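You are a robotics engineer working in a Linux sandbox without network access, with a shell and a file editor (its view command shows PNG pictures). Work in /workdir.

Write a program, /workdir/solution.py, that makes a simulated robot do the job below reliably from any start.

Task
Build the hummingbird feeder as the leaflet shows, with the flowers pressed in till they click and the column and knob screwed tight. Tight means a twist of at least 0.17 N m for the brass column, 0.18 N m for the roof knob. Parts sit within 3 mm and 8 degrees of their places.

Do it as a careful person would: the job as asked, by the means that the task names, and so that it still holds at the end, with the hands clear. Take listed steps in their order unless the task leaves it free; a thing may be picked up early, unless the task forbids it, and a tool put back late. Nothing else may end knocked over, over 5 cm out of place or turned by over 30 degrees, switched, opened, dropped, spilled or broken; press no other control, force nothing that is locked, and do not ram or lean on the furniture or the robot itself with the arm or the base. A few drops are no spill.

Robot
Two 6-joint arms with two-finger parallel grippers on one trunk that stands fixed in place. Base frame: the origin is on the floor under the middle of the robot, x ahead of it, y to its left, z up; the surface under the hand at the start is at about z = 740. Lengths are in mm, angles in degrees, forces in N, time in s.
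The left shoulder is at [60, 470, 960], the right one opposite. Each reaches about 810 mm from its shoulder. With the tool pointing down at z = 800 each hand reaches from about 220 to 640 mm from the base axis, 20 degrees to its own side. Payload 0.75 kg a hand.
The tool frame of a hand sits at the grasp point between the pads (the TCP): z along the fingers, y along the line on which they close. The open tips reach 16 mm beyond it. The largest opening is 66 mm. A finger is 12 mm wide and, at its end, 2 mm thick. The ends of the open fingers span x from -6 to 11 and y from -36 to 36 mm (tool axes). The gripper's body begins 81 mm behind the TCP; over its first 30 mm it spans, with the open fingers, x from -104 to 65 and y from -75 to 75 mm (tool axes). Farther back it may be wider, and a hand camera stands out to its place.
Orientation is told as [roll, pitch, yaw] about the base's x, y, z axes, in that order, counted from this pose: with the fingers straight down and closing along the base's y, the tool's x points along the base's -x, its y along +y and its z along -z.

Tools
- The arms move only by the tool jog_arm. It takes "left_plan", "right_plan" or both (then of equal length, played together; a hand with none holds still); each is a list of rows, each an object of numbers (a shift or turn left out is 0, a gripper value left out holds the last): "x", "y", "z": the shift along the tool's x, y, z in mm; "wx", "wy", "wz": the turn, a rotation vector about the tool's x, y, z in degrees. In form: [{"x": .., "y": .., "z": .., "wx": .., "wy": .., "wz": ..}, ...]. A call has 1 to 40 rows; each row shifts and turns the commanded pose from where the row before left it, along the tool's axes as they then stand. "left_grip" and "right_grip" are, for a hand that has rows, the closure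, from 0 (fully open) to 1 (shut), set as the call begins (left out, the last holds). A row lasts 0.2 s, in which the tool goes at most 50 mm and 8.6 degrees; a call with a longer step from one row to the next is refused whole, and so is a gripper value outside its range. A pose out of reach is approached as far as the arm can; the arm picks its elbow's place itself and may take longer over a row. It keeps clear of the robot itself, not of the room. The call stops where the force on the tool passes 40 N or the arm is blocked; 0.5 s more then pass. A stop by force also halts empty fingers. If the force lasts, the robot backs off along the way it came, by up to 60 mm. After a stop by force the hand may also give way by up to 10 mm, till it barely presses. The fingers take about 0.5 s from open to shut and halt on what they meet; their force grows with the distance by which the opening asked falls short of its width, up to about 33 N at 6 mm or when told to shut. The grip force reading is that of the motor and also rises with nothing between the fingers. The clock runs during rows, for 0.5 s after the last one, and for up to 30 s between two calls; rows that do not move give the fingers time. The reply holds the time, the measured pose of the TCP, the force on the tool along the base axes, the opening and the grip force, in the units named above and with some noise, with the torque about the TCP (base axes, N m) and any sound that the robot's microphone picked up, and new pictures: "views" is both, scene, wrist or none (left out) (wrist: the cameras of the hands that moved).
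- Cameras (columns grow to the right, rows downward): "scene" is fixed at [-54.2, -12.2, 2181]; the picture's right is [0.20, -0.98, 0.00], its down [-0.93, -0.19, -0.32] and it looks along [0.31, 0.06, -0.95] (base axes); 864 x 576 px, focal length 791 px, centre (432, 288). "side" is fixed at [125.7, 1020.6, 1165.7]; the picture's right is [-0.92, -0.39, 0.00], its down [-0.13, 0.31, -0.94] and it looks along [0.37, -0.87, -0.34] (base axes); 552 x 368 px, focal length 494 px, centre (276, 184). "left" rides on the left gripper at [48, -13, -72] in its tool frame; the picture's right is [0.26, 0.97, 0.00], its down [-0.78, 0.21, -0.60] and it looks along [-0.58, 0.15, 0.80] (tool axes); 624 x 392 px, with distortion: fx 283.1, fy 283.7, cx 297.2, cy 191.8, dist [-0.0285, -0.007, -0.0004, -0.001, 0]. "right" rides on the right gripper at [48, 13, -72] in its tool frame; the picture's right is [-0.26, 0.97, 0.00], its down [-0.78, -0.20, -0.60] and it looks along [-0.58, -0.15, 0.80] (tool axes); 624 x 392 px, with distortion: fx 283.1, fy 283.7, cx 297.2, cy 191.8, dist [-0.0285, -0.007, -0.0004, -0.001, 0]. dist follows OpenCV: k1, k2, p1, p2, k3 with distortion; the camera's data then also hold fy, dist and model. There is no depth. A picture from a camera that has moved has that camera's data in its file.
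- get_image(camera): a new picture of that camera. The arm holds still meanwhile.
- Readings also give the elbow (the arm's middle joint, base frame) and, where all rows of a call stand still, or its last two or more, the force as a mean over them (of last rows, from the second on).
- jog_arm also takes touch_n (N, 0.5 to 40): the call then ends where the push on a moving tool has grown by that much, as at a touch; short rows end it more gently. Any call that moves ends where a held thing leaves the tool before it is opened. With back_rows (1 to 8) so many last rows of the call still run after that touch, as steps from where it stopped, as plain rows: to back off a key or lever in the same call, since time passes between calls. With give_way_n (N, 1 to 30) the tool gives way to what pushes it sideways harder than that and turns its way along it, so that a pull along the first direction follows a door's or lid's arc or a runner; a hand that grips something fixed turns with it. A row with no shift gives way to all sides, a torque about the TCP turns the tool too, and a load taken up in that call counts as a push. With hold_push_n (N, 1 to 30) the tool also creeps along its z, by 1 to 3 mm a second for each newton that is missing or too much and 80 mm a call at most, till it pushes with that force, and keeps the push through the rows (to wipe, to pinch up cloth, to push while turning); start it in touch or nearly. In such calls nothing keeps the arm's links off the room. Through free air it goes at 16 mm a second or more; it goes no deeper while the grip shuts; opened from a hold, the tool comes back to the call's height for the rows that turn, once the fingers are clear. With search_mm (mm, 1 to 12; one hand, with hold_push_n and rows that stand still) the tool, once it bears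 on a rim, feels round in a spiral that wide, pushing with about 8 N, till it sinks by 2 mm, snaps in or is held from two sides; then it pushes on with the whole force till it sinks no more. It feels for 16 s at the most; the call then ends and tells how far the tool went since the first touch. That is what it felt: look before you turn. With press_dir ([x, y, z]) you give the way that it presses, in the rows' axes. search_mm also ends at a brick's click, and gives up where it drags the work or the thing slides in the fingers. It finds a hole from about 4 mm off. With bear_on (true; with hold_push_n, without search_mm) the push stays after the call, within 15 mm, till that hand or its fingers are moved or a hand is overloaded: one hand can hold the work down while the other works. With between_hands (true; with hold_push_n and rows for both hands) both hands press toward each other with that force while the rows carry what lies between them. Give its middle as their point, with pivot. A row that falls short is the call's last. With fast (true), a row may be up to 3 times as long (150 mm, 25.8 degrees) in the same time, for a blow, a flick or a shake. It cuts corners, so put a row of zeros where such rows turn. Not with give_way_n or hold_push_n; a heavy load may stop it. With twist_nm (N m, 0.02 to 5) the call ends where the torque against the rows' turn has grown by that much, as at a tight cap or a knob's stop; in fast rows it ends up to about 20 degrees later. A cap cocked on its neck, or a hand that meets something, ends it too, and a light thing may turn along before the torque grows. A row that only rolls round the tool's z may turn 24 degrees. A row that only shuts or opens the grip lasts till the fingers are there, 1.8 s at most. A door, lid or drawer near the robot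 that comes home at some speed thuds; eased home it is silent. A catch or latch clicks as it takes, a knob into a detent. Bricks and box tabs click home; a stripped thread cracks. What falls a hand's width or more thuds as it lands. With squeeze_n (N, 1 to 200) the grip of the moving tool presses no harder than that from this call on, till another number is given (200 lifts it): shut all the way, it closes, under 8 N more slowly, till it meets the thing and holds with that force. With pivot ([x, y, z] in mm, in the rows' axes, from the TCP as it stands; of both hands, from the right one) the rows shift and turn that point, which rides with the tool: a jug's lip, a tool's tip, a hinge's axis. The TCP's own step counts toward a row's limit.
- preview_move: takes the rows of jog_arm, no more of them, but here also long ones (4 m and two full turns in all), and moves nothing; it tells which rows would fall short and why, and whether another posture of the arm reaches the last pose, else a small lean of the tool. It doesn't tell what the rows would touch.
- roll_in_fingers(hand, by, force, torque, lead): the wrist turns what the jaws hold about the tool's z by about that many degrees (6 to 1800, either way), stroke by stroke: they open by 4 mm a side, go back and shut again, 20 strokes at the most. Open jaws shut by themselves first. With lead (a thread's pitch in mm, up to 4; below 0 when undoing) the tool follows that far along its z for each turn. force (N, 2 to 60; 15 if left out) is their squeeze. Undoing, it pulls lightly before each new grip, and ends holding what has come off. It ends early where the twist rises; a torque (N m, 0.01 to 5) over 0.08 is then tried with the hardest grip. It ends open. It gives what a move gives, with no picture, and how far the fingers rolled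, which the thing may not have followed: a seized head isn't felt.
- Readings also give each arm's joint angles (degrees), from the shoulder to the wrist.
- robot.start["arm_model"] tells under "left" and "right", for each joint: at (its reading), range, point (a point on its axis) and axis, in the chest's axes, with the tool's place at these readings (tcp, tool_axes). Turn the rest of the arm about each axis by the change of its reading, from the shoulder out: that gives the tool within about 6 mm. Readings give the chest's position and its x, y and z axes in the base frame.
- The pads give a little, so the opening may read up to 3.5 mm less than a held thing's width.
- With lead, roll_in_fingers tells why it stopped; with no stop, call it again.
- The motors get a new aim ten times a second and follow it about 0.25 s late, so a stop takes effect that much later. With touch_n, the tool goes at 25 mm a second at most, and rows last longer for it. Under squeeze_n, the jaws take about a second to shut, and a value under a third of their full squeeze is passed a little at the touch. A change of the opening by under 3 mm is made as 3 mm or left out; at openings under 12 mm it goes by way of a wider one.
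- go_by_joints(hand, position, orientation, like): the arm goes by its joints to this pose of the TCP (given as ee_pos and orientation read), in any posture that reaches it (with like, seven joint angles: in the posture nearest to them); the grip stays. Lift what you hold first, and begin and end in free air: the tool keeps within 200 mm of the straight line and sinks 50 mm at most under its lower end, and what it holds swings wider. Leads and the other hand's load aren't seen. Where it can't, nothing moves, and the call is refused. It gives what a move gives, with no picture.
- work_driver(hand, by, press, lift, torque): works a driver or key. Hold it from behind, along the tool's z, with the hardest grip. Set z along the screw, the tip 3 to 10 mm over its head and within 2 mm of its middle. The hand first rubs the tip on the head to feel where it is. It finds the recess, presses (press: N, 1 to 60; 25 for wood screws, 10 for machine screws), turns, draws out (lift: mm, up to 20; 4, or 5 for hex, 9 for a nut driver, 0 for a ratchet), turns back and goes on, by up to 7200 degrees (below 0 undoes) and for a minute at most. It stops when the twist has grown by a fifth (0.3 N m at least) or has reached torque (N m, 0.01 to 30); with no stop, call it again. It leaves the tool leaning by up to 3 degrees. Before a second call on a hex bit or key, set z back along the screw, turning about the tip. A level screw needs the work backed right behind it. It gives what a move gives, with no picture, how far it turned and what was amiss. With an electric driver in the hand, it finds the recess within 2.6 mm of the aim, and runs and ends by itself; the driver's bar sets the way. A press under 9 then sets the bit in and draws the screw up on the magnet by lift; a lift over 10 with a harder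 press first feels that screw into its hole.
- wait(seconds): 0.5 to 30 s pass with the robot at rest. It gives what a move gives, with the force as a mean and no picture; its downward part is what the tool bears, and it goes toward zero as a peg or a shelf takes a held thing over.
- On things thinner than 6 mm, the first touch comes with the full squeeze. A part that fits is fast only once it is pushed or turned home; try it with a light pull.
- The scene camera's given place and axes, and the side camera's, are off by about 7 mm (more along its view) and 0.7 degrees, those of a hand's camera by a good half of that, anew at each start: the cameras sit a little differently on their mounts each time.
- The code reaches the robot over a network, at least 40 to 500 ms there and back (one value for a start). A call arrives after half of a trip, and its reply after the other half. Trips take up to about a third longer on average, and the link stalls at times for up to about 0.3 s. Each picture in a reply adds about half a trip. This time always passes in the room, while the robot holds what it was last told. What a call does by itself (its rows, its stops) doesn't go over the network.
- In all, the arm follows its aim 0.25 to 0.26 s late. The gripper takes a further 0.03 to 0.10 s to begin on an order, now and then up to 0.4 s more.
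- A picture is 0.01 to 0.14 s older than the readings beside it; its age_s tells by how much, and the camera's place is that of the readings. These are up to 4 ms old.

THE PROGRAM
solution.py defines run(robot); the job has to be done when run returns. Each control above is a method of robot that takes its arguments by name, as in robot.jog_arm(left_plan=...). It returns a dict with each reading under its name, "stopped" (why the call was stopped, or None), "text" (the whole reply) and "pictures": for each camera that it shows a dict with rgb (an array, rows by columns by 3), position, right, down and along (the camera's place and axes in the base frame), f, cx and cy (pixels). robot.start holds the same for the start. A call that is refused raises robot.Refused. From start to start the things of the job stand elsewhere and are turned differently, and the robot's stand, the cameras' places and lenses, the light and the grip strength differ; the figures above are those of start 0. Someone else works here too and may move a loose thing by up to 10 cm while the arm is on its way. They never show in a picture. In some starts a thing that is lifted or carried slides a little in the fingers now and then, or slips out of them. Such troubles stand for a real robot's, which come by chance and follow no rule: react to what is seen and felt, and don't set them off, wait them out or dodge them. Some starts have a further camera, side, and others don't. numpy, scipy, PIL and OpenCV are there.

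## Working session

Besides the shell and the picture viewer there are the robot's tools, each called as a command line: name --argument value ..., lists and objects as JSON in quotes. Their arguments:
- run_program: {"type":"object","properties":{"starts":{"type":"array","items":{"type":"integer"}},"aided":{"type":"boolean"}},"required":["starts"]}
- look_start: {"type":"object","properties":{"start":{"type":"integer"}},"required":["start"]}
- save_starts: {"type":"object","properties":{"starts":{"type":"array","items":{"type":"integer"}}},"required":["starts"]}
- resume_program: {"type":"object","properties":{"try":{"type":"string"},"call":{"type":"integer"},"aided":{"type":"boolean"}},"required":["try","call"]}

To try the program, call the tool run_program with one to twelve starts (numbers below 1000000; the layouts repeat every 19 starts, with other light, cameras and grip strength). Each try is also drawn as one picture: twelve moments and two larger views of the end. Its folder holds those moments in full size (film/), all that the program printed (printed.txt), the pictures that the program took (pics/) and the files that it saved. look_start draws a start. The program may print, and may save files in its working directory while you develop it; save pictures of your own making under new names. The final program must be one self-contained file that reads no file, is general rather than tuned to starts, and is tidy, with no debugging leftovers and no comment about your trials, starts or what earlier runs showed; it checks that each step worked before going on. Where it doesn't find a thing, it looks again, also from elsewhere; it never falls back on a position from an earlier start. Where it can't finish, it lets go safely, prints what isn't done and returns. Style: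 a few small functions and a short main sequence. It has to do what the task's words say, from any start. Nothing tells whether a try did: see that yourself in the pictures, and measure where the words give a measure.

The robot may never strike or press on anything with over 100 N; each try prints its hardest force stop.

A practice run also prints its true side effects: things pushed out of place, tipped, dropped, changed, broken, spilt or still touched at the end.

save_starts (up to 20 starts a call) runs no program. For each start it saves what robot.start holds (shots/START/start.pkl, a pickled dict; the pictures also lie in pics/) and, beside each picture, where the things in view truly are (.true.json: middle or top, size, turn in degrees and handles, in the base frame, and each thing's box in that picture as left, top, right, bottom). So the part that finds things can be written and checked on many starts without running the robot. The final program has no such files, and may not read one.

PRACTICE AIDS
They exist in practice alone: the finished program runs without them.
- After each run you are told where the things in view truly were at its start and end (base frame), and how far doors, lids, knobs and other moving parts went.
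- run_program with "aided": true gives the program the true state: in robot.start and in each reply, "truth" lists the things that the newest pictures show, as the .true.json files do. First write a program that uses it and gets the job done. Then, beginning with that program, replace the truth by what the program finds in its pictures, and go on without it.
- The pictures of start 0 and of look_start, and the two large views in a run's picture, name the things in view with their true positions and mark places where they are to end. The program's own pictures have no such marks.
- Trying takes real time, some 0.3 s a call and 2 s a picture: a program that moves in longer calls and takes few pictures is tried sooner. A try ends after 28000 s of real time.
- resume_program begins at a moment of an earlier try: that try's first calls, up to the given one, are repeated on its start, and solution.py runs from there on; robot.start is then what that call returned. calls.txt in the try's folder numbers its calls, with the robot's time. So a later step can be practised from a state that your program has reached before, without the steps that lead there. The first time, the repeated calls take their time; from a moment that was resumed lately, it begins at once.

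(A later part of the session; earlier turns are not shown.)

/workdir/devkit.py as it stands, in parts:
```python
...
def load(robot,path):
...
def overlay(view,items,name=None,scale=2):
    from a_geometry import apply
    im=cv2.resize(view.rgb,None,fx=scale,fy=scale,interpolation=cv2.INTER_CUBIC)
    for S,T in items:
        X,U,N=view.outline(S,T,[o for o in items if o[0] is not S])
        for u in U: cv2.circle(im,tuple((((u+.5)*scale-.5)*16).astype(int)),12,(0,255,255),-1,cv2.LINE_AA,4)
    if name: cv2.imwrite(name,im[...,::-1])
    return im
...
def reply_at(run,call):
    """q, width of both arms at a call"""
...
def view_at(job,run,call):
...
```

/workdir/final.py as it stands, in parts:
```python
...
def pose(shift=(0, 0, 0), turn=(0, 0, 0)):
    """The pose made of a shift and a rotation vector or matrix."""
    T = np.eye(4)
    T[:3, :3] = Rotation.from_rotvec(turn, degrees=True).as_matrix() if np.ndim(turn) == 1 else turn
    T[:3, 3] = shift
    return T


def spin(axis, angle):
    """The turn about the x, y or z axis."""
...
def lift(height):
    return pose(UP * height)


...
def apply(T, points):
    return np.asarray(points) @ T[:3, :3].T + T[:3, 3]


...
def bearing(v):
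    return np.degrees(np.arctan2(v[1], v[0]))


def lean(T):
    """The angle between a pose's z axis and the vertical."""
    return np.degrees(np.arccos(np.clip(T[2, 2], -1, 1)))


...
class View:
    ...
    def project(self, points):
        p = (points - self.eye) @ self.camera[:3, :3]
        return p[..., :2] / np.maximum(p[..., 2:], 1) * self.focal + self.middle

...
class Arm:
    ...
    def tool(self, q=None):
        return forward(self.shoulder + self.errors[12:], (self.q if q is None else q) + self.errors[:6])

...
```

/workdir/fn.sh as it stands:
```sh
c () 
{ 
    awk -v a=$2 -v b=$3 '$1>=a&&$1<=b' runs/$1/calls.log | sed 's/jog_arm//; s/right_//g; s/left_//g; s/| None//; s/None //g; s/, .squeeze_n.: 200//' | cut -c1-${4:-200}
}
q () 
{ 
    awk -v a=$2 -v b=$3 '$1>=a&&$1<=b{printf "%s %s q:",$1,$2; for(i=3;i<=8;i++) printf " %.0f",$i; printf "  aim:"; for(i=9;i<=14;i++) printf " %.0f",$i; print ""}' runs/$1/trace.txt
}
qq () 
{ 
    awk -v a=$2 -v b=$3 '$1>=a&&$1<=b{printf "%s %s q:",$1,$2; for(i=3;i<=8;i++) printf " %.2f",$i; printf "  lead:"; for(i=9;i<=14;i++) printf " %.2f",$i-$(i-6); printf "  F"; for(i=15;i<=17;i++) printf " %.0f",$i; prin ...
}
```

```bash
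cd /workdir && awk '/checkpoint 4 /,0' runs/045_start24/log.txt | grep -v -E "^   (press|stroke|drag|peck)" | cut -c1-230 | sed -n 1,50p; awk '/checkpoint 5 /,0' runs/045_start24/log.txt | grep peck | head -12 | cut -c1-150
```

```text
== checkpoint 4 call 474 t 966
  site [376.11  -8.77] -> [345.71 -45.  ] [589. 512.] 5.0 room 88.0
  plan foot right tilt 25 final [346. -45. 740.] cost 33 here 26
  rebase left [ 0.4 -2.5  1.  -0.7 -0.3  0.9]
  track [-1.08 -0.72  1.34  0.05  0.32 -0.65] other hold  top [ 0.3 -0.2  1.2 -0. ] [0.47 0.65 0.64]
  gripped 11.8 [-0.49  0.68 -1.23]
  rebase left [-1.8  0.6 -0.1  2.2  0.  -2.1]
  track [ 1.    0.56 -0.54  0.08  0.04 -0.87] other [-0.71 -0.41 -0.09] hold  top [ 0.4  0.   0.9 -0. ] [0.61 0.79 0.64]
  plan perch ring left tilt 15 final [353. -39. 833.] cost 9 here 4
  rebase right [-0.1 -1.9 -0.   1.5 -0.1 -0.9]
  seen [ 0.2   0.91 -0.07 -0.12  0.22  0.93] 0.56 0.51
  gripped 25.5 [-0.22 -0.46 -1.24]
  hold [-0.15 -0.17  0.03 -0.49 -0.26 -0.91] 0.49 25.1
  rebase right [ 1.5  0.4 -0.3 -1.8  0.2  2.1]
  track [ 0.85  0.27 -0.52  0.04  0.11 -0.59] other [-1.39 -0.2   1.05] [-1.23 -0.53  1.16] hold [-0.81  0.07 -0.   -0.17  0.58 -0.74] top [ 0.1 -0.1  0.6  0. ] [0.68 0.42 0.62 0.51]
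  hold [-0.15 -0.01 -0.4   0.5  -0.29  0.79] 0.73 25.1
  track [ 0.71 -0.72 -0.01 -0.07  0.03  0.01] other [-1.36  0.55  0.98] [-1.08 -0.55  0.94] hold [-0.01 -0.01 -0.01  0.05  0.06  0.04] top [0.2 0.1 0.7 0. ] [0.61 0.43 0.6  0.55]
  hold [ 0.06  0.03 -0.14  0.13 -0.07  0.45] 0.74 25.1
  track [-0.89 -1.59  1.05 -0.05  0.1   0.41] other [-0.42  1.17  0.72] [ 1.05 -1.47  1.27] hold [-0.   -0.02 -0.   -0.07  0.05 -0.  ] top [-0.   0.2  1.1  0. ] [0.62 0.47 0.63 0.55]
  lowered 1 [-0.83  0.69  1.41 -0.49 -0.05 -0.07] [3.3, -7.0, 3.4]
  track [ 0.36 -0.46  0.02 -0.09 -0.09  0.17] other [1.25 2.   1.03] hold  top [ 0.  -0.1 -0.9 -0.2] [0.58 0.   0.   0.73]
  top 0.73 0.58 -0.9
== checkpoint 5 call 746 t 1305
  plan basin left tilt 20 final [353. -39. 854.] cost 4 here 0
  seen [-2.29  1.03 -1.03  0.06 -0.23  0.23] 0.85 0.57
  gripped 25.1 [ 0.31 -0.7   0.73]
  hold [ 0.19 -0.04 -1.04 -0.15  0.03 -0.12] 0.8 25.1
  track [ 0.87 -1.65 -1.62 -0.06  0.05 -0.46] other [-0.03  0.83  2.1 ] [-1.49  1.13  2.6 ] hold [-0.    0.01 -0.01 -0.05  0.06 -0.13] top [-0.  -0.  -0.3  0.3] [0.58 0.   0.   0.74 0.52]
  hold [-0.02 -0.01 -0.08  0.09  0.49 -0.07] 0.81 25.1
  track [ 0.73 -2.05 -0.61  0.    0.07 -0.37] other [1.67 2.35 0.69] [-1.12 -0.74  2.28] hold [ 0.   -0.01 -0.   -0.07 -0.11  0.01] top [-0.1 -0.1  0.2  0.4] [0.6  0.   0.   0.68 0.56]
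  hold [-0.01  0.02 -0.03  0.06  0.44 -0.1 ] 0.8 25.1
  track [ 0.4  -1.18 -1.47  0.07  0.05  0.03] other [0.52 1.49 2.27] [-1.14  0.37  2.2 ] hold [-0.    0.   -0.02 -0.03 -0.08 -0.03] top [-0.1 -0.1  0.1 -0. ] [0.63 0.   0.   0.69 0.53]
Trouble: the basin does not go in
TROUBLE at call 1038
  rebase left [ 1.   0.6 -2.3 -1.3  0.1  0.2]
  found feeder [356.67 -37.69 740.2 ] 0.0 0.59
  track [-0.84 -1.01  0.26  0.01  0.17  0.22] other [-0.22 -0.09 -0.55] hold  top [-0.2 -0.2  1.4 -0.4] [0.61 0.7  0.   0.7 ]
  rebase left [-1.6  0.  -0.1  1.6  0.6 -2. ]
  hold [ 0.    0.03 -0.07  0.08  0.43 -0.06] 0.78 25.1
  set down [ 1.64 -1.01  0.71 -0.11 -0.35 -0.3 ] [-6.8, 5.9, 14.2]
  no view from right
  as expected? 0.75 [510.33 117.97 738.99]
  plan basin left tilt 20 final [357. -38. 854.] cost 4 here 0
  seen [-0.64 -0.09 -0.12  0.1  -0.29  0.5 ] 0.87 0.58
  gripped 25.1 [ 0.27  0.27 -0.27]
  hold [-0.02 -0.03 -0.84 -0.11  0.03 -0.36] 0.8 25.1
  track [ 0.81 -1.6  -0.78 -0.08  0.06 -0.1 ] other [0.34 0.8  2.24] [-1.42  1.02  2.66] hold [ 0.01 -0.   -0.01 -0.12  0.04 -0.26] top [-0.2 -0.  -0.9 -0. ] [0.64 0.   0.   0.72 0.54]
  hold [-0.01  0.01 -0.06  0.06  0.5  -0.07] 0.81 25.1
  track [ 1.37 -0.21 -1.86  0.09  0.04 -0.24] other [-0.21  0.39  2.48] [-1.96 -0.36  2.91] hold [-0.    0.01 -0.01 -0.01 -0.05 -0.06] top [-0.1 -0.1  0.2  0.5] [0.62 0.   0.   0.7  0.58]
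  hold [-0.01 -0.   -0.04  0.04  0.28 -0.01] 0.81 25.1
   peck [ 0.9  0.4 -0.9] [-0.8  0.8 -5.2] [0.7, -2.2, 1.4]
   peck [-0.1 -0.4  1.1] [-0.  -0.5  1.1] [-0.1 -0.4  1.1] [-0.1 -0.4  1.1] [-0.2, -1.6, 14.4]
   peck [ 0.4 -0.6  0.2] [ 0.4 -0.6  0.1] [ 0.4 -0.6  0.1] [ 0.4 -0.4  0.1] [-2.7, 4.0, 7.5]
   peck [-0.3 -1.8  0.2] [-0.1 -2.   0.2] [-3.4, 1.9, 14.2]
   peck [-0.8 -0.8 -0.2] [-0.7 -0.9 -0.2] [-0.9 -0.6 -0.2] [-1.  -0.5 -0.2] [-1.1, -3.4, 2.4]
   peck [0.5 0.3 3.2] [ 0.5  0.3 -0.4] [ 0.6  0.3 -0.4] [ 0.6  0.3 -0.5] [-2.2, 1.7, 10.1]
   peck [-0.1 -0.8 -0.3] [-0.1 -0.7 -0.2] [-0.4 -0.1 -0.1] [-0.5  0.  -0.1] [5.4, -11.1, 4.7]
   peck [-0.  -1.2 -0.2] [ 0.1 -1.3 -0.2] [ 0.1 -1.3 -0.3] [ 0.1 -1.3 -0.3] [-0.1, -3.2, 12.0]
   peck [ 1.5 -0.2 -0.3] [ 1.5 -0.1 -0.2] [ 1.5 -0.1 -0.2] [ 1.5 -0.1 -0.2] [2.8, -7.3, 11.5]
   peck [-0.9 -1.  -0.4] [-0.9 -1.  -0.4] [-0.9 -1.  -0.4] [-2.5, -3.1, 14.5]
   peck [ 1.7 -0.8 -0.4] [ 1.8 -0.9 -0.4] [ 1.9 -0.9 -0.5] [-0.8, -2.7, 14.5]
   peck [ 0.5 -0.5 -0.6] [-0.3 -0.1 -2.6] [-1.5  0.9 -6.9] [-0.1, 0.3, 1.4]
```

```bash
cd /workdir && cat > t34.py <<'E'
from devkit import *
from h_build import *
run=sys.argv[1]
for k in range(1,8):
    try: job=load(None,f'runs/{run}/state_{k}.pkl')
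    except FileNotFoundError: break
    print(k,[(p.kind.name[:5],round(bearing(p.pose[:,0])%90,1)) for p in job.built if p.kind.sides==4])
for a in job.arms: print(a.side,a.errors.round(2))
for call in map(int,sys.argv[2:]):
    q,w=reply_at(run,call)
    for a in job.arms: T=a.tool(q[a.side]);print(call,a.side,T[:3,3].round(1),'closing yaw',round(bearing(T[:,1])%90,1),'tilt',round(180-lean(T),1),'y slope',np.degrees(T[2,1]).round(1),q[a.side].round())
E
python t34.py 045_start24 790 900 1100 1400 1800; grep -n get_image runs/045_start24/calls.log | awk -F: '$1>746 && $1<900{print $1}' | tr '\n' ' '
```

```text
1 [('foot', np.float64(44.3))]
2 [('foot', np.float64(43.2)), ('ant m', np.float64(41.1))]
3 [('foot', np.float64(44.0)), ('ant m', np.float64(42.7))]
4 [('foot', np.float64(46.0)), ('ant m', np.float64(43.5))]
5 [('foot', np.float64(44.7)), ('ant m', np.float64(43.0)), ('perch', np.float64(43.9))]
left [ 0.27  0.43 -0.78  0.16  0.49  0.43  1.73 -5.41  1.12 -0.24  0.48 -0.02 -0.17 -0.34 -0.7 ]
right [ 0.52  0.38 -0.07 -1.34 -1.96 -2.06 -1.73  3.65  3.86 -0.59 -0.24  0.2   0.17  0.34  3.92]
790 left [356.6 -40.7 927.7] closing yaw 43.0 tilt 20.1 y slope -0.1 [-62.  36.  63.   5.  61. -17.]
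790 right [ 382.6 -183.6  984.3] closing yaw 10.7 tilt 45.8 y slope -0.9 [  22.    8.  107.   53.   66. -100.]
900 left [357.4 -40.5 922. ] closing yaw 41.2 tilt 21.0 y slope -0.1 [-61.  36.  65.   5.  58. -15.]
900 right [ 389.9 -183.7  974.7] closing yaw 9.4 tilt 44.7 y slope -0.5 [ 22.  10. 106.  52.  64. -99.]
1100 left [357.6 -40.  921.1] closing yaw 41.9 tilt 20.5 y slope -0.1 [-61.  36.  65.   5.  59. -15.]
1100 right [ 384.3 -183.5  983.1] closing yaw 10.3 tilt 45.3 y slope -0.5 [ 22.   9. 106.  52.  66. -99.]
1400 left [507.1 115.8 783.4] closing yaw 89.4 tilt 20.3 y slope 0.2 [-43.  46.  75.  19.  46. -55.]
1400 right [ 330.9 -418.3 1019.9] closing yaw 10.2 tilt 1.3 y slope 1.2 [  9. -16. 115.   3.  82.   2.]
1800 left [359.3 -35.8 927.8] closing yaw 40.9 tilt 20.1 y slope 0.2 [-61.  36.  65.   5.  60. -14.]
1800 right [ 384.  -153.1  942. ] closing yaw 9.7 tilt 54.9 y slope -0.6 [  23.   16.  110.   68.   61. -114.]
749 763 765 767 853 856 859 
```

```bash
cd /workdir && cat > t35.py <<'E'
from devkit import *
from h_build import *
run,k=sys.argv[1:3]
job=load(None,f'runs/{run}/state_{k}.pkl')
V=[view_at(job,run,int(c)) for c in sys.argv[3:]]
rows=[]
for v in V:
    sc=[]
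    T0=job.foot.pose
    _,T0=fit(FOOT.solids,T0,T0@lift(150),[v],[3,3,1,.1,.1,.01],sigmas=(5,3,2,1,1))
    for yaw in range(-12,13,2):
        s,T=fit(FOOT.solids[1:],T0@spin('z',yaw),T0@lift(150),[v],[1,1,1,.1,.1,.01],sigmas=(1.5,1,1,.7));sc.append(s)
    s,T=fit(FOOT.solids[1:],T0,T0@lift(150),[v],[1,1,1,.1,.1,6],sigmas=(2,1.5,1,1,1,1))
    print(v.arm.side,'base yaw',round(bearing(T0[:,0])%90,1),np.round(sc,2),'free',round(bearing(T[:,0])%90,1),'view azimuth',round(bearing(v.eye-T0[:3,3])%90))
    u=v.project(apply(T0,[135*UP]))[0]
    big=cv2.resize(v.rgb,None,fx=5,fy=5,interpolation=cv2.INTER_CUBIC)
    rows.append(np.vstack([cv2.getRectSubPix(im,(330,450),tuple(u*5)) for im in (big,overlay(v,[(FOOT.solids,T0@spin('z',46-bearing(T0[:,0])%90))],scale=5))]))
cv2.imwrite('v/m.png',np.hstack(rows)[...,::-1])
E
python t35.py 045_start24 5 763 765 767 856
```

```text
left base yaw 44.7 [0.06 0.06 0.06 0.06 0.06 0.05 0.05 0.05 0.05 0.05 0.05 0.06 0.06] free 43.5 view azimuth 57
right base yaw 44.7 [0.4  0.4  0.41 0.42 0.43 0.43 0.45 0.45 0.44 0.43 0.41 0.39 0.37] free 44.8 view azimuth 9
right base yaw 44.7 [0.35 0.38 0.4  0.41 0.4  0.4  0.38 0.34 0.31 0.29 0.25 0.24 0.26] free 41.1 view azimuth 9
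right base yaw 44.7 [0.32 0.35 0.37 0.4  0.41 0.43 0.44 0.4  0.36 0.32 0.3  0.35 0.4 ] free 43.0 view azimuth 23
```

View /workdir/v/m.png

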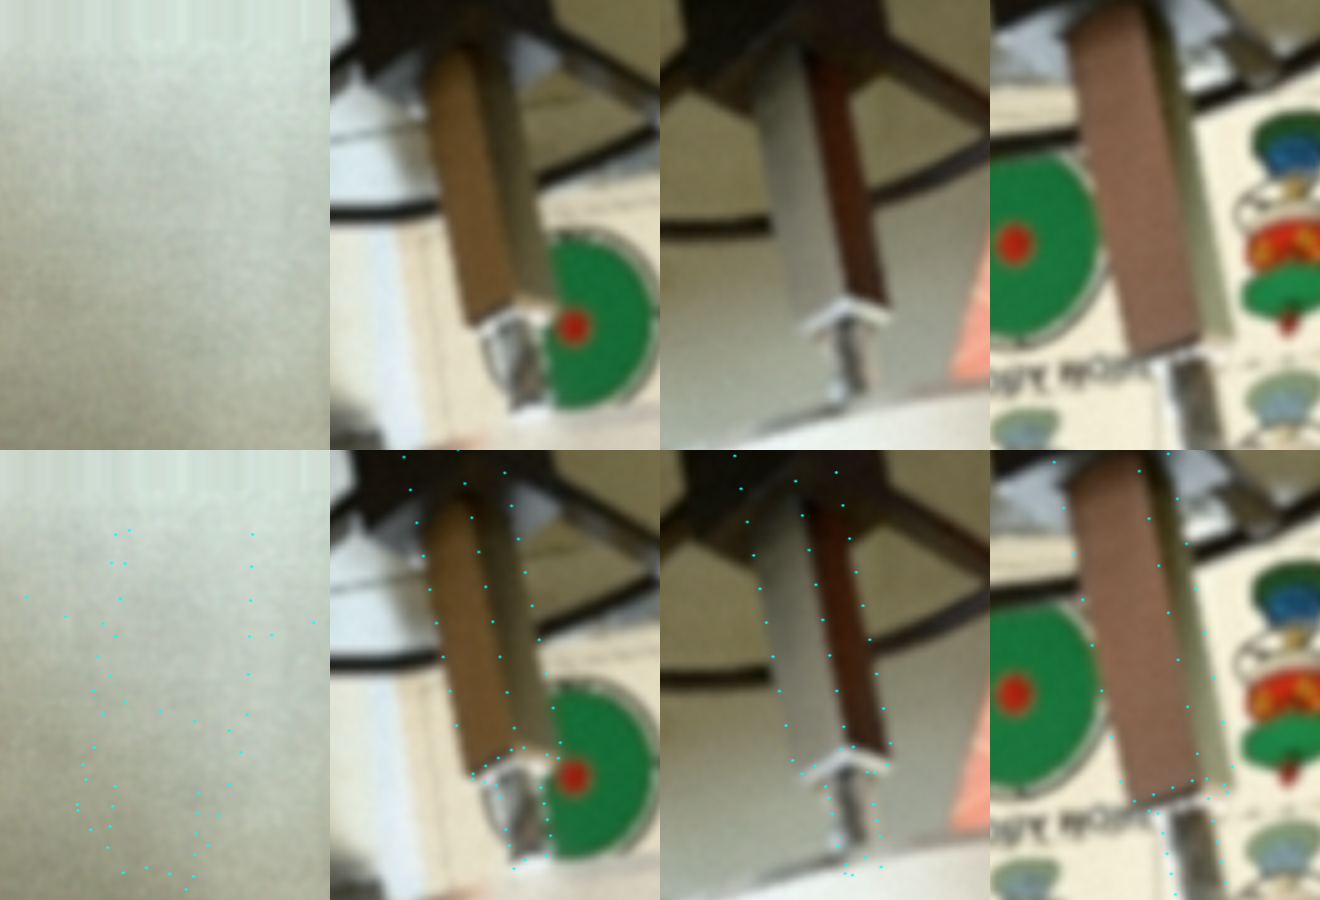

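```bash
cd /workdir && awk '/checkpoint 6 /,0' runs/045_start21/log.txt | grep -v -E "^   (press|stroke|drag|peck)|rebase" | cut -c1-250 | sed -n 1,100p
```

```text
== checkpoint 6 call 378 t 828
  plan cover right tilt 35 final [416.  96. 881.] cost 14 here 3
  seen [-1.37 -0.44 -1.03  0.1   0.03 -0.06] 0.85 0.57
  gripped 25.5 [-0.02  0.63 -0.85]
  hold [-7.32 -0.09  3.87 -0.04  0.03  0.1 ] 0.54 25.5
  track [-0.1   2.9   0.18 -0.11  0.24 -0.09] other [-0.12 -1.5   1.02] [ 1.35 -1.81 -0.64] hold [-0.48 -0.11  0.65 -0.    0.11  0.01] top [-0.2  0.2  0.8 -0.4] [0.5  0.   0.   0.62 0.58 0.43]
  hold [-0.67  0.1   0.83 -0.08 -0.26 -0.25] 0.74 25.5
  track [-1.72  0.6  -0.08 -0.16  0.36  0.06] other [ 1.18 -0.79  0.42] [ 2.28 -0.04  0.19] hold [ 0.01  0.03  0.02  0.08 -0.27 -0.07] top [-0.2  0.   0.5 -0.4] [0.55 0.   0.   0.62 0.61 0.48]
  lowered 1 [-0.77  0.1  -0.35 -0.05  0.07  0.01] [1.7, 2.3, 2.1]
  track [ 0.8   0.08 -0.36  0.05  0.02 -0.88] other [-2.33 -0.43  0.93] hold  top [-0.1 -0.1 -0.1 -0.9] [0.39 0.   0.   0.56 0.27 0.47]
  top 0.47 0.25 -0.1
== checkpoint 7 call 520 t 1036
  plan flower left tilt 20 final [456.  71. 875.] cost 7 here 3
  seen [-0.21  2.23  0.22  0.02  0.08 -0.69] 0.7 0.45
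  gripped 26.2 [-0.06 -0.52  0.76]
  hold [-1.03  0.25  0.57 -0.69 -0.27  0.28] 0.71 26.2
  track [ 2.17  1.35 -0.74 -0.08 -0.2   0.08] other [-2.82  1.59 -0.19] [-1.61  1.3  -1.06] hold [ 0.02 -0.01 -0.05 -0.39  0.07  0.1 ] top [-0.   0.2 -1.2 -0.2] [0.32 0.   0.   0.6  0.21 0.74 0.64]
== checkpoint 8 call 563 t 1113
  plan flower left tilt 30 final [440. 131. 873.] cost 7 here 0
  seen [ 0.24 -0.86 -0.12  0.52 -0.16  1.34] 0.67 0.34
  gripped 26.2 [ 1.18 -1.86  2.06]
  hold [-2.89  0.31 -2.78  0.67  2.1  -0.32] 0.65 26.2
  track [ 0.12  0.8  -0.17 -0.24  0.19  0.93] other [-1.53 -0.98  0.28] [-0.99 -0.75 -1.57] hold [ 0.07 -0.01 -0.17  0.37 -0.16 -0.1 ] top [ 0.  -0.   0.1  0.8] [0.37 0.   0.   0.37 0.12 0.43 0.54]
== checkpoint 9 call 610 t 1191
  plan flower left tilt 0 final [379. 118. 875.] cost 0 here 0
  seen [ 0.72  2.78  0.66  0.03 -0.18  0.9 ] 0.75 0.21
  gripped 26.2 [ 0.17 -0.75  0.72]
  hold [-0.57  0.1  -0.74  0.19  1.77 -0.08] 0.72 26.2
  track [ 0.55 -0.19 -0.74 -0.08  0.34  0.66] other [ 1.88  1.26 -1.13] [-0.05  2.72 -1.67] hold [ 0.14 -0.01 -0.27  0.03  0.14 -0.03] top [-0.1  0.   1.1  1.3] [0.52 0.46 0.   0.5  0.63 0.41 0.57]
== checkpoint 10 call 671 t 1290
  plan flower right tilt 25 final [393.  59. 876.] cost 9 here 3
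  seen [-1.12  0.7  -0.35  0.44 -0.11  1.18] 0.71 0.73
  gripped 26.2 [-1.01 -0.22 -0.02]
  hold [-0.07 -0.08 -0.84 -0.36  2.51  0.38] 0.72 26.2
  track [-0.7   0.85 -0.14 -0.07  0.25 -0.18] other [ 0.22 -1.   -0.09] [ 0.85 -0.92  0.85] hold [ 0.43  0.17 -0.69 -0.28  1.    0.21] top [ 0.2 -0.2  0.3  0.8] [0.4  0.27 0.   0.65 0.25 0.61 0.6 ]
  hold [-0.54 -0.32  0.81  0.21 -1.1   0.14] 0.75 26.2
  track [-0.05  0.56 -0.25 -0.07  0.02 -0.43] other [-0.51 -0.24  0.41] [-0.46 -0.74  1.2 ] hold [ 0.16  0.01 -0.31  0.2   0.08  0.2 ] top [ 0.1 -0.   0.2 -1. ] [0.38 0.55 0.   0.61 0.3  0.57 0.58]
  hold [-0.22 -0.04  0.33  0.1  -0.21  0.02] 0.75 26.2
  track [-0.31  0.49  0.3  -0.01  0.18  0.2 ] other [ 0.1  -0.34 -0.69] [ 0.61 -0.58  0.35] hold [ 0.24  0.06 -0.38  0.09  0.4   0.1 ] top [ 0.  -0.   0.4  0.5] [0.45 0.6  0.   0.61 0.3  0.57 0.58]
Trouble: the flower does not go in
TROUBLE at call 948
  found feeder [416.    95.27 740.18] -0.0 0.65
  track [-0.23  0.02  0.2  -0.01  0.31 -0.74] other [0.53 0.05 0.09] hold  top [-0.  -0.   0.9 -2.3] [0.64 0.71 0.   0.71 0.26 0.72]
  hold [-1.01 -0.32  1.73 -0.01 -1.05 -0.18] 0.76 26.2
  set down [ 2.17  1.68 -2.77  0.25 -0.49 -0.01] [1.5, 1.0, 3.0]
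  no view from left
  as expected? 0.68 [ 506.13 -131.08  739.2 ]
  plan flower right tilt 25 final [392.  60. 876.] cost 7 here 0
  seen [ 0.74  0.2  -0.59  0.23  0.04  0.66] 0.74 0.73
  gripped 0.0 [ 1.25  1.3  -1.25]
Trouble: the flower is not in the fingers
TROUBLE at call 987
  found feeder [415.46  94.98 739.96] -1.0 0.52
  track [ 0.06  0.98  0.21 -0.07  0.24  0.72] other [0.45 0.16 0.55] [-0.25  0.72 -1.54] [-1.63  2.68 -4.2 ] hold  top [ 0.  -0.1  0.7 -0.3] [0.59 0.69 0.   0.66 0.3  0.69]
  no view from left
  as expected? 0.0 [ 499.7 -132.3  738.5]
  table [(np.float64(0.69), array([ 584., -182.,  753.]))]
  found [('flower', array([ 583.28, -182.13,  766.35]), 177, np.float64(0.69))]
  plan flower right tilt -140 final [ 500. -140.  757.] cost 43 here 5
  seen [ 0.04  1.42  0.01 -0.11  0.34 -0.24] 0.69 0.43
  gripped 15.2 [ 0.11  0.32 -1.3 ]
  hold [-0.47 -0.25  0.4   0.06  2.25  0.08] 0.69 15.2
  set down [ 1.89  2.25 -0.55  0.26 -0.72  0.47] [-0.7, 0.5, 8.2]
  no view from left
  as expected? 0.08 [ 494.03 -139.45  756.04]
  table [(np.float64(0.7), array([ 484., -134.,  748.]))]
  found [('flower', array([ 473.19, -129.11,  742.37]), 65, np.float64(0.7))]
  plan flower right tilt 55 final [392.  60. 876.] cost 17 here 1
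  seen [-0.22  0.88 -0.51  3.15  1.07 -1.58] 0.67 0.56
  gripped 25.8 [-1.41 -0.07 -5.07]
  hold [ 0.24 -0.28  1.65  0.34 -1.13 -0.46] 0.56 25.8
  track [-0.27  0.31 -0.21 -0.04  0.17  0.17] other [-0.09 -0.01  0.09] [ 0.48 -0.88  1.43] hold [ 0.11  0.02 -0.51  0.29 -0.52 -0.17] top [0.  0.1 0.2 0.7] [0.35 0.63 0.2  0.68 0.4  0.6  0.45]
== checkpoint 11 call 1111 t 2078
  plan column right tilt 50 final [416.  96. 908.] cost 10 here 0
  seen [ 0.68  0.16  0.07 -0.2  -0.18 -0.36] 0.76 0.76
  gripped 23.9 [-0.12 -0.29  0.17]
  hold [ 0.81 -0.02  1.    0.64 -0.18  0.24] 0.69 23.9
  track [ 0.93  2.43 -0.71 -0.03  0.12 -0.03] other [-1.41 -2.85  0.28] [-0.65 -2.46  1.73] hold [ 0.07 -0.01 -0.1   0.22  0.09  0.15] top [ 0.2 -0.1  0.4  0. ] [0.35 0.   0.   0.68 0.28 0.69 0.54]
  lowered 1 [ 0.26 -0.18  7.04  0.23 -0.13 -0.16] [-3.9, -4.8, 11.2]
  track [-0.31 -0.21  0.39 -0.09 -0.04 -0.1 ] other [-0.47 -0.07  0.35] hold  top [-0.  -0.  -0.1  0.8] [0.   0.   0.   0.71 0.31 0.51 0.26]
  top 0.26 0.09 -0.1
Trouble: the column does not sit at its place
TROUBLE at call 1150
  found feeder [415.54  94.92 740.  ] -1.0 0.51
  track [-0.23  0.69  0.11  0.08  0.38  1.03] other [0.25 0.16 0.91] [-0.45  0.82 -1.23] [-1.75  3.06 -4.13] hold  top [-0.1 -0.3  0.4  0.5] [0.56 0.71 0.   0.63 0.33 0.66]
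  no view from right
  as expected? 0.07 [419.69  98.23 905.27]
  table [(np.float64(0.43), array([507., 208., 751.])), (np.float64(0.0), array([560., 434., 751.])), (np.float64(0.0), array([582., 398., 759.])), (np.float64(0.0), array([582., 452., 759.])), (np.float64(0.15), array([411., -54., 759.])), (np.float
  found []
  as expected? 0.08 [416.68  88.02 899.64]
  table [(np.float64(0.31), array([ 541., -506.,  759.])), (np.float64(0.26), array([ 395., -199.,  747.])), (np.float64(0.23), array([ 394., -137.,  746.])), (np.float64(0.11), array([ 431., -437.,  750.])), (np.float64(0.19), array([ 626., -510.,  
  found []
  as expected? 0.09 [419.44 101.32 899.45]
  table [(np.float64(0.29), array([ 544., -518.,  757.])), (np.float64(0.27), array([ 486., -525.,  750.])), (np.float64(0.26), array([ 386., -167.,  756.])), (np.float64(0.11), array([ 430., -438.,  749.])), (np.float64(0.23), array([ 630., -481.,  
  found []
Trouble: the column is nowhere to be seen
TROUBLE at call 1254
  found feeder [415.02  94.97 740.04] -1.0 0.52
  track [ 0.76  0.06 -0.12  0.06  0.34  0.01] other [0.76 0.28 0.8 ] [-0.61  2.91 -3.  ] [-1.87  3.55 -3.72] hold  top [ 0.  -0.2  0.5  0.5] [0.65 0.78 0.   0.72 0.38 0.69]
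  no view from right
```

```bash
cd /workdir && awk '/checkpoint 11 /,0' runs/045_start21/log.txt | grep -v -E "^   (press|stroke|drag)|rebase|^  table" | cut -c1-200 | sed -n '1,9p;26,90p'; source fn.sh; c 045_start21 1132 1150 150
```

```text
== checkpoint 11 call 1111 t 2078
  plan column right tilt 50 final [416.  96. 908.] cost 10 here 0
  seen [ 0.68  0.16  0.07 -0.2  -0.18 -0.36] 0.76 0.76
  gripped 23.9 [-0.12 -0.29  0.17]
  hold [ 0.81 -0.02  1.    0.64 -0.18  0.24] 0.69 23.9
  track [ 0.93  2.43 -0.71 -0.03  0.12 -0.03] other [-1.41 -2.85  0.28] [-0.65 -2.46  1.73] hold [ 0.07 -0.01 -0.1   0.22  0.09  0.15] top [ 0.2 -0.1  0.4  0. ] [0.35 0.   0.   0.68 0.28 0.69 0.54]
   peck [ 1.6 -0.4  0.7] [ 0.7 -0.4 -2.9] [ 0.9 -0.2 -2.9] [ 1.4  0.5 -3.1] [-1.8, -3.0, 10.0]
  lowered 1 [ 0.26 -0.18  7.04  0.23 -0.13 -0.16] [-3.9, -4.8, 11.2]
  track [-0.31 -0.21  0.39 -0.09 -0.04 -0.1 ] other [-0.47 -0.07  0.35] hold  top [-0.  -0.  -0.1  0.8] [0.   0.   0.   0.71 0.31 0.51 0.26]
  no view from right
  as expected? 0.08 [410.92 101.13 900.55]
  found []
  as expected? 0.06 [415.05  90.39 903.86]
  found []
  as expected? 0.09 [421.1  100.29 898.76]
  found []
Trouble: the column is nowhere to be seen
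TROUBLE at call 1354
  found feeder [415.4   94.69 740.  ] -1.0 0.51
  track [0.47 0.68 0.22 0.11 0.38 0.29] other [0.38 0.21 0.91] [-0.56  1.65 -2.5 ] [-1.89  3.14 -4.04] hold  top [-0.  -0.3  0.4  0.4] [0.65 0.71 0.   0.66 0.31 0.67]
  no view from right
  as expected? 0.08 [409.29 102.77 905.14]
  found []
  as expected? 0.07 [412.42  96.13 904.07]
  found [('column', array([545.19, 223.27, 750.78]), 90, np.float64(0.59))]
  plan column left tilt -100 RELAY [372. 270. 751.] cost 79 here 4
  seen [-0.76  0.71  1.6   1.24  0.23 14.36] 0.65 0.22
  gripped 23.9 [-0.52 -0.17 -0.61]
  hold [-1.12  0.45  0.52 -0.28 -2.91  0.09] 0.6 23.9
  set down [ 1.98 -0.01  1.04  0.05 -0.37 -0.02] [-7.4, 4.2, 13.6]
  plan column left tilt 50 final [417.  94. 908.] cost 15 here 0
  seen [ -1.36   1.23  -0.31   0.33   0.46 -14.42] 0.68 0.26
  gripped 23.9 [-0.29 -0.41 -0.58]
  hold [  0.25   0.46  -0.7  -11.09   2.2   -9.38] 0.51 23.9
  track [ 0.66  0.33 -0.44 -0.21 -0.06  0.04] other [ 0.99 -0.5   0.15] [-0.64  2.48 -1.46] hold [-0.12  0.02  0.12  0.52 -0.73  0.2 ] top [-0.   0.2 -1.1  0.1] [0.36 0.   0.   0.6  0.31 0.59 0.4 ]
   peck [ 0.2  0.2 -3.3] [-2.1, 1.2, -0.3]
  lowered 1 [0.19 1.03 0.71 0.22 0.36 0.35] [0.3, 1.2, 2.1]
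  track [ 0.69  1.03 -0.38  0.1   0.22  0.  ] other [-1.86  3.47 -3.02] hold  top [ 0.  -0.1 -0.2 -0.5] [0.   0.   0.   0.64 0.3  0.79 0.72]
  top 0.72 0.4 -0.2
== checkpoint 12 call 1474 t 3326
  track [-0.18  0.26 -0.27  0.01  0.06  0.59] other hold  top [ 0.1  0.   0.1 -0.4] [0.   0.   0.   0.25 0.   0.71 0.69]
  track [ 0.11  0.18 -0.2  -0.07  0.15  0.11] other hold  top [ 0.1  0.  -0.3 -0.1] [0.   0.   0.   0.16 0.   0.67 0.58]
  track [-0.33 -0.22  0.04  0.12  0.02  0.63] other hold  top [ 0.  -0.1  0.2  0.2] [0.   0.   0.   0.23 0.   0.63 0.52]
  track [-0.05  0.    0.1   0.05 -0.    0.46] other hold  top [ 0.1 -0.1  0.1  1.1] [0.   0.   0.   0.2  0.   0.67 0.53]
  track [-0.28 -0.46  0.37  0.07  0.13  0.13] other hold  top [-0.  -0.1 -0.4  0.2] [0.   0.   0.   0.22 0.   0.68 0.61]
  track [ 0.26  0.42  0.25  0.05  0.09 -0.04] other hold  top [-0.1 -0.1 -0.1 -0.1] [0.   0.   0.   0.26 0.   0.68 0.59]
  track [ 0.05  0.24  0.13 -0.07 -0.02  0.62] other hold  top [ 0.1 -0.2 -0.1  0.2] [0.   0.   0.   0.2  0.   0.69 0.56]
  track [ 0.08  0.24  0.1   0.04 -0.   -0.08] other hold  top [-0.  -0.1 -0.   0.2] [0.   0.   0.   0.26 0.   0.69 0.54]
  track [-0.08 -0.08  0.2   0.03  0.1  -0.47] other hold  top [-0.1 -0.1  0.1  0.2] [0.   0.   0.   0.05 0.   0.68 0.55]
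  jog: left stopped in row 11 (left hand): the torque grew by the amount asked; the commanded pose is now the measured one
  track [-0.22 -0.01  0.07  0.05  0.04 -0.55] other hold  top [ 0.1 -0.1 -0.2 -1.5] [0.   0.   0.   0.19 0.   0.67 0.55]
   tighten [0.18 0.26 0.28 0.22 0.17 0.16 0.16 0.27 0.35 0.38 0.42]
  track [ 0.9  -0.26 -1.43  0.16 -0.03 -0.93] other [ 2.92  1.75 -0.47] hold  top [ 0.  -0.  -0.3  0.9] [0.   0.   0.   0.33 0.13 0.52 0.56]
  top 0.56 0.38 -0.3
== checkpoint 13 call 1568 t 3484
  plan roof right tilt 45 final [409.  95. 939.] cost 16 here 6
  seen [-0.61  1.58 -1.05 -0.04 -0.13 -0.01] 0.82 0.59
  gripped 23.9 [-0.58  0.12 -0.12]
  hold [-0.22  0.17 -0.66  0.07 -0.29 -0.07] 0.64 23.9
  track [-1.65 -0.15 -0.78  0.1   0.07 -0.01] other [ 1.21 -0.84  0.48] [1.62 0.36 1.69] hold [ 0.03  0.02 -0.1   0.06 -0.11 -0.06] top [-0.   0.   0.1  0.3] [0.   0.   0.   0.51 0.13 0.68 0.66 0.41]
   peck [ 0.5 -0.2 -2.5] [ 0.7 -0.2 -2.4] [ 0.8 -0.1 -2.5] [ 0.5 -0.4 -2.5] [0.4, 0.0, 8.1]
   peck [ 1.3  0.6 -1. ] [-0.  -0.7 -2.3] [-0.6 -1.5 -2.2] [-0.8 -1.9 -2.2] [1.8, 2.4, 1.1]
   peck [ 0.3  0.  -2.3] [ 0.5  0.2 -2.3] [ 0.5  0.1 -2.3] [ 0.3 -0.  -2.4] [5.0, 6.4, 10.2]
   peck [ 0.1 -0.2 -2.4] [ 0.4  0.6 -2.7] [ 0.9  1.1 -2.7] [ 1.5  1.6 -3. ] [2.2, 1.6, 12.9]
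   peck [ 1.4  0.2 -2.2] [ 1.6  0.9 -2.3] [ 1.2  0.2 -2.3] [ 1.5  0.4 -2.4] [1.8, 0.7, 15.3]
   peck [ 0.5  1.  -2.3] [ 0.6  0.6 -2.3] [ 0.6  0.1 -2.4] [ 0.2 -0.7 -2.5] [4.9, 8.4, 6.0]
   peck [-0.5 -0.4 -2.3] [ 0.1  0.1 -2.3] [-0.5 -0.8 -2.3] [-0.5 -0.8 -2.3] [0.1, -0.6, 5.2]
   peck [-0.2  0.  -2.3] [ 0.   0.4 -2.4] [ 0.2  0.6 -2.5] [ 0.   0.6 -2.4] [0.2, -0.4, 9.0]
   peck [ 1.4  0.6 -2.3] [ 1.7 -0.2 -2.2] [ 0.5 -1.8 -2.1] [ 0.5 -1.9 -2.1] [5.3, 8.5, 7.6]
   peck [-0.1 -0.2 -2.4] [-0.  -0.2 -2.4] [-0.7 -0.8 -2.4] [-0.7 -0.9 -2.5] [3.6, 5.4, 7.7]
  hold [-0.07 -0.07  0.2  -0.09  0.02  0.08] 0.73 23.6
  track [-1.83  0.09 -0.7  -0.01  0.03 -0.1 ] other [ 0.96 -0.49  0.6 ] [ 0.72 -0.25  2.24] hold [ 0.01 -0.03 -0.02 -0.03 -0.04  0.03] top [-0.   0.   0.1  0.7] [0.   0.   0.   0.42 0.   0.65 0.66 0.5
   peck [ 1.2  0.9 -1. ] [ 0.9  0.3 -2.7] [ 0.9  0.5 -2.7] [ 1.   0.5 -2.7] [2.3, 3.3, 10.2]
   peck [0.5 1.6 1.7] [ 0.   1.  -2.7] [ 0.2  1.2 -2.7] [ 0.1  0.8 -2.7] [4.2, 5.8, 9.3]
1132 2128.9 get_image {'camera': 'left'}  | taken
1133 2131.0  {'plan': 1} | [416.5, 95.5, 966.1] [0.3, -48.7, 26.6] [-4.2, -9.1, -3.6] [-0.12, -0.02, -0.07] 23.9 32.8  
1134 2131.9  {'plan': 1} | [418.4, 99.0, 971.6] [1.9, -49.3, 25.7] [0.3, 2.1, -3.5] [-0.08, 0.04, -0.05] 23.9 33.3  
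1135 2132.9  {'plan': 1} | [419.8, 98.4, 972.2] [2.2, -49.4, 25.3] [2.6, 6.8, -2.3] [-0.07, 0.03, -0.06] 23.9 33.4  
1136 2133.9  {'plan': 1} | [420.0, 97.5, 973.8] [1.9, -49.7, 25.7] [5.1, 12.0, -2.2] [-0.12, 0.09, -0.12] 23.9 32.9  
1137 2134.9  {'plan': 1} | [419.2, 97.2, 973.9] [1.9, -49.7, 25.9] [4.9, 11.1, -2.4] [-0.13, 0.03, -0.06] 23.9 32.7  
1138 2136.9  {'plan': 6} | [418.3, 96.0, 947.4] [2.0, -49.0, 25.8] [-3.1, -5.6, -1.2] [0.11, -0.07, 0.09] 23.9 32.5  
1139 2137.8  {'plan': 1} | [418.7, 95.6, 946.7] [2.0, -49.0, 25.5] [-2.5, -5.4, -1.8] [-0.01, 0.07, -0.03] 23.9 33.4  
1140 2138.8  {'plan': 1} | [419.1, 96.4, 948.6] [1.9, -49.3, 25.7] [-0.8, -3.5, -4.6] [0.11, 0.02, 0.01] 23.9 33.1  
1141 2140.2  {'plan': 3} | [420.2, 95.9, 946.2] [2.2, -50.0, 25.1] [1.2, 1.6, -0.4] [-0.11, 0.1, -0.11] 23.9 32.5  
1142 2141.6  {'plan': 3} | [419.5, 96.1, 942.7] [2.0, -49.5, 25.5] [-2.7, -7.8, 1.6] [0.1, -0.06, 0.09] 23.9 33.0  
1143 2143.0  {'plan': 3} | [419.8, 96.5, 942.7] [1.8, -49.4, 25.6] [-1.8, -7.4, 2.2] [0.15, -0.1, 0.09] 23.9 32.6  
1144 2144.3  {'plan': 3} | [419.9, 97.1, 942.4] [1.5, -49.9, 25.9] [-1.8, -3.0, 10.0] [-0.04, 0.0, 0.02] 23.9 32.5  
1145 2145.6  {'plan': 2} | [420.5, 96.7, 942.6] [2.4, -49.6, 25.0] [-3.9, -4.8, 11.2] [-0.24, 0.1, -0.06] 24.3 33.0  
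1146 2147.7  {'plan': 1, 'grip': 0.4651515151515152} | [421.5, 96.6, 943.1] [2.7, -49.7, 24.8] [-1.0, -2.0, 0.0] [0.06, 0.01, 0.08] 35.0 0.1  heard: t
1147 2149.0  {'plan': 3} | [388.1, 80.8, 964.7] [2.8, -48.7, 24.6] [3.5, 7.9, -0.7] [0.12, 0.02, 0.09] 35.0 0.1  
1148 2150.2  {'plan': 1, 'grip': 0.0} | [387.4, 79.2, 963.2] [2.9, -48.7, 24.2] [3.4, 9.3, 0.1] [-0.14, 0.03, -0.1] 66.1 0.1  
1149 2150.2 get_image {'camera': 'right'}  | taken
1150 2150.2 get_image {'camera': 'left'}  | taken
```

```bash
cd /workdir && awk '/checkpoint 10 /,/TROUBLE/' runs/045_start21/log.txt | grep peck | cut -c1-140 | head -32;  grep -n get_image runs/045_start21/calls.log | awk -F: '($1>671 && $1<950)||($1>1111&&$1<1180){print $1}' | tr '\n' ' '
```

```text
   peck [-0.2  0.  -3.9] [ 0.2  0.7 -3.9] [ 0.2  0.5 -4. ] [ 0.1  0.5 -4. ] [2.4, 2.7, 9.5]
   peck [ 0.9  1.  -2.5] [ 1.1  1.3 -4. ] [ 1.2  1.2 -4. ] [ 0.7  0.7 -4. ] [-2.2, -1.9, 8.4]
   peck [-0.7 -0.1 -3.5] [-0.7  0.  -3.9] [-0.6 -0.  -4. ] [-0.8 -0.2 -4. ] [0.6, 2.2, 11.5]
   peck [-0.1 -0.1 -3.8] [ 0.3  1.2 -4. ] [ 1.2  2.4 -3.9] [ 1.3  2.5 -4. ] [0.0, -2.8, 13.0]
   peck [-0.3  0.4 -2.2] [-0.6 -0.1 -3.9] [-0.5  0.  -4. ] [-0.3  0.1 -4.2] [1.5, 1.1, 12.0]
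   peck [ 0.3 -0.3 -4. ] [ 0.4 -0.1 -4. ] [ 0.4 -0.1 -4.1] [ 0.2 -0.5 -4.1] [0.0, -0.3, 7.0]
   peck [ 0.7  0.1 -0.3] [ 0.8 -0.5 -3.9] [ 0.6 -0.8 -3.9] [ 0.5 -0.9 -4. ] [2.6, 2.9, 3.8]
   peck [-0.5 -0.2 -2.8] [ 0.1  0.3 -4. ] [ 0.1  0.2 -4.1] [-0.  -0.1 -4.2] [0.6, 1.9, 10.9]
   peck [ 0.7  0.1 -2.4] [ 0.4  0.2 -3.4] [-0.1 -0.  -3.6] [-0.3 -0.5 -3.8] [4.6, 5.9, 4.7]
   peck [-0.5  0.4 -2.7] [-0.4 -1.  -3.7] [-0.3 -0.7 -4. ] [-0.2 -0.7 -4.1] [1.4, 1.2, 11.4]
   peck [ 1.  -1.  -3.7] [ 1.2 -0.6 -4.1] [ 1.2 -0.5 -4.2] [ 1.  -0.7 -4.2] [5.2, 5.2, 12.1]
   peck [-0.2  0.8 -1.7] [ 0.   1.3 -3.3] [-0.1  1.3 -3.8] [-0.1  0.9 -4. ] [-2.1, -3.6, 6.0]
   peck [-1.   1.  -3.3] [-0.5  1.5 -4.2] [-0.4  1.4 -4.2] [-0.6  0.9 -4.3] [-1.1, -2.8, 7.9]
   peck [-0.5 -0.4 -3.6] [-0.2 -0.1 -3.9] [-0.1 -0.1 -4. ] [-0.1 -0.2 -4. ] [0.5, 0.0, 10.2]
   peck [-1.  -1.  -3.5] [-0.7 -0.7 -4. ] [-0.6 -0.5 -4.3] [-0.7 -0.6 -4.3] [-1.5, -2.5, 9.0]
   peck [-0.9 -1.7 -3.2] [ 0.3  0.2 -3.9] [ 0.3  0.1 -3.9] [ 0.4  0.3 -4. ] [2.8, 4.0, 14.3]
   peck [ 0.9  0.4 -2.5] [ 0.3  0.7 -4. ] [ 0.5  1.  -4.1] [ 0.5  0.7 -4.2] [-2.1, -3.7, 8.7]
   peck [ 0.4 -0.7 -4. ] [ 0.3 -0.9 -4.1] [ 0.3 -0.9 -4.2] [ 0.4 -0.8 -4.3] [-1.9, -4.0, 11.2]
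   peck [-0.4 -1.  -2.9] [ 0.9  1.1 -2.9] [ 0.7  1.1 -3.5] [ 0.7  1.2 -3.7] [0.6, 0.2, 7.9]
   peck [ 1.  -0.3 -2.1] [ 1.1  0.  -3.9] [ 1.2 -0.1 -4.1] [ 1.2 -0.1 -4.1] [1.7, 1.1, 11.7]
   peck [-0.2  0.  -3.6] [ 0.8  0.9 -4.7] [ 0.9  0.8 -4.8] [ 0.8  0.7 -4.9] [-2.2, -2.7, 8.3]
   peck [ 1.   1.8 -0.3] [-0.7  1.1 -3.3] [-0.1  0.1 -4.3] [-0.2  0.1 -4.4] [-1.6, -3.9, 5.9]
   peck [-1.3 -0.7 -4.5] [-0.2  0.5 -4.9] [-0.2  0.4 -4.9] [-0.3 -0.4 -5. ] [-1.4, -3.1, 7.6]
   peck [-0.8 -0.6 -3.6] [ 0.6  1.5 -3.7] [ 0.7  1.3 -4.2] [ 0.8  1.6 -4.6] [-4.0, -4.9, 5.7]
   peck [-0.8  0.  -2.9] [-0.2 -0.7 -4.8] [-0.  -0.4 -5.1] [ 0.1 -0.3 -5.1] [0.3, 0.3, 12.9]
   peck [2.  2.  1.3] [ 2.1 -0.2 -3.5] [ 2.1 -0.8 -4.7] [ 1.8 -1.2 -4.8] [-2.3, -4.1, 5.7]
   peck [ 0.7  0.7 -2.9] [ 0.9  0.5 -4.7] [ 0.7  0.2 -4.7] [ 0.2 -0.9 -4.9] [-2.8, -3.4, 7.6]
   peck [ 0.2 -0.5 -3.7] [ 0.7  0.2 -4.5] [ 0.7  0.2 -4.8] [ 1.   0.4 -4.9] [3.4, 4.3, 14.1]
   peck [ 0.1  0.8 -1.7] [ 0.1 -1.2 -4.6] [ 0.3 -1.  -4.9] [ 0.6 -0.9 -5.1] [-0.8, -1.1, 12.3]
   peck [-2.  -0.2 -3.7] [-0.5  2.  -3.7] [-0.7  1.8 -4.6] [-0.6  1.8 -4.9] [-1.8, -2.6, 6.7]
674 690 692 695 771 774 777 859 862 865 1114 1127 1129 1132 1149 1150 1159 1161 1164 1166 1169 1171 1173 1176 1178 
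```

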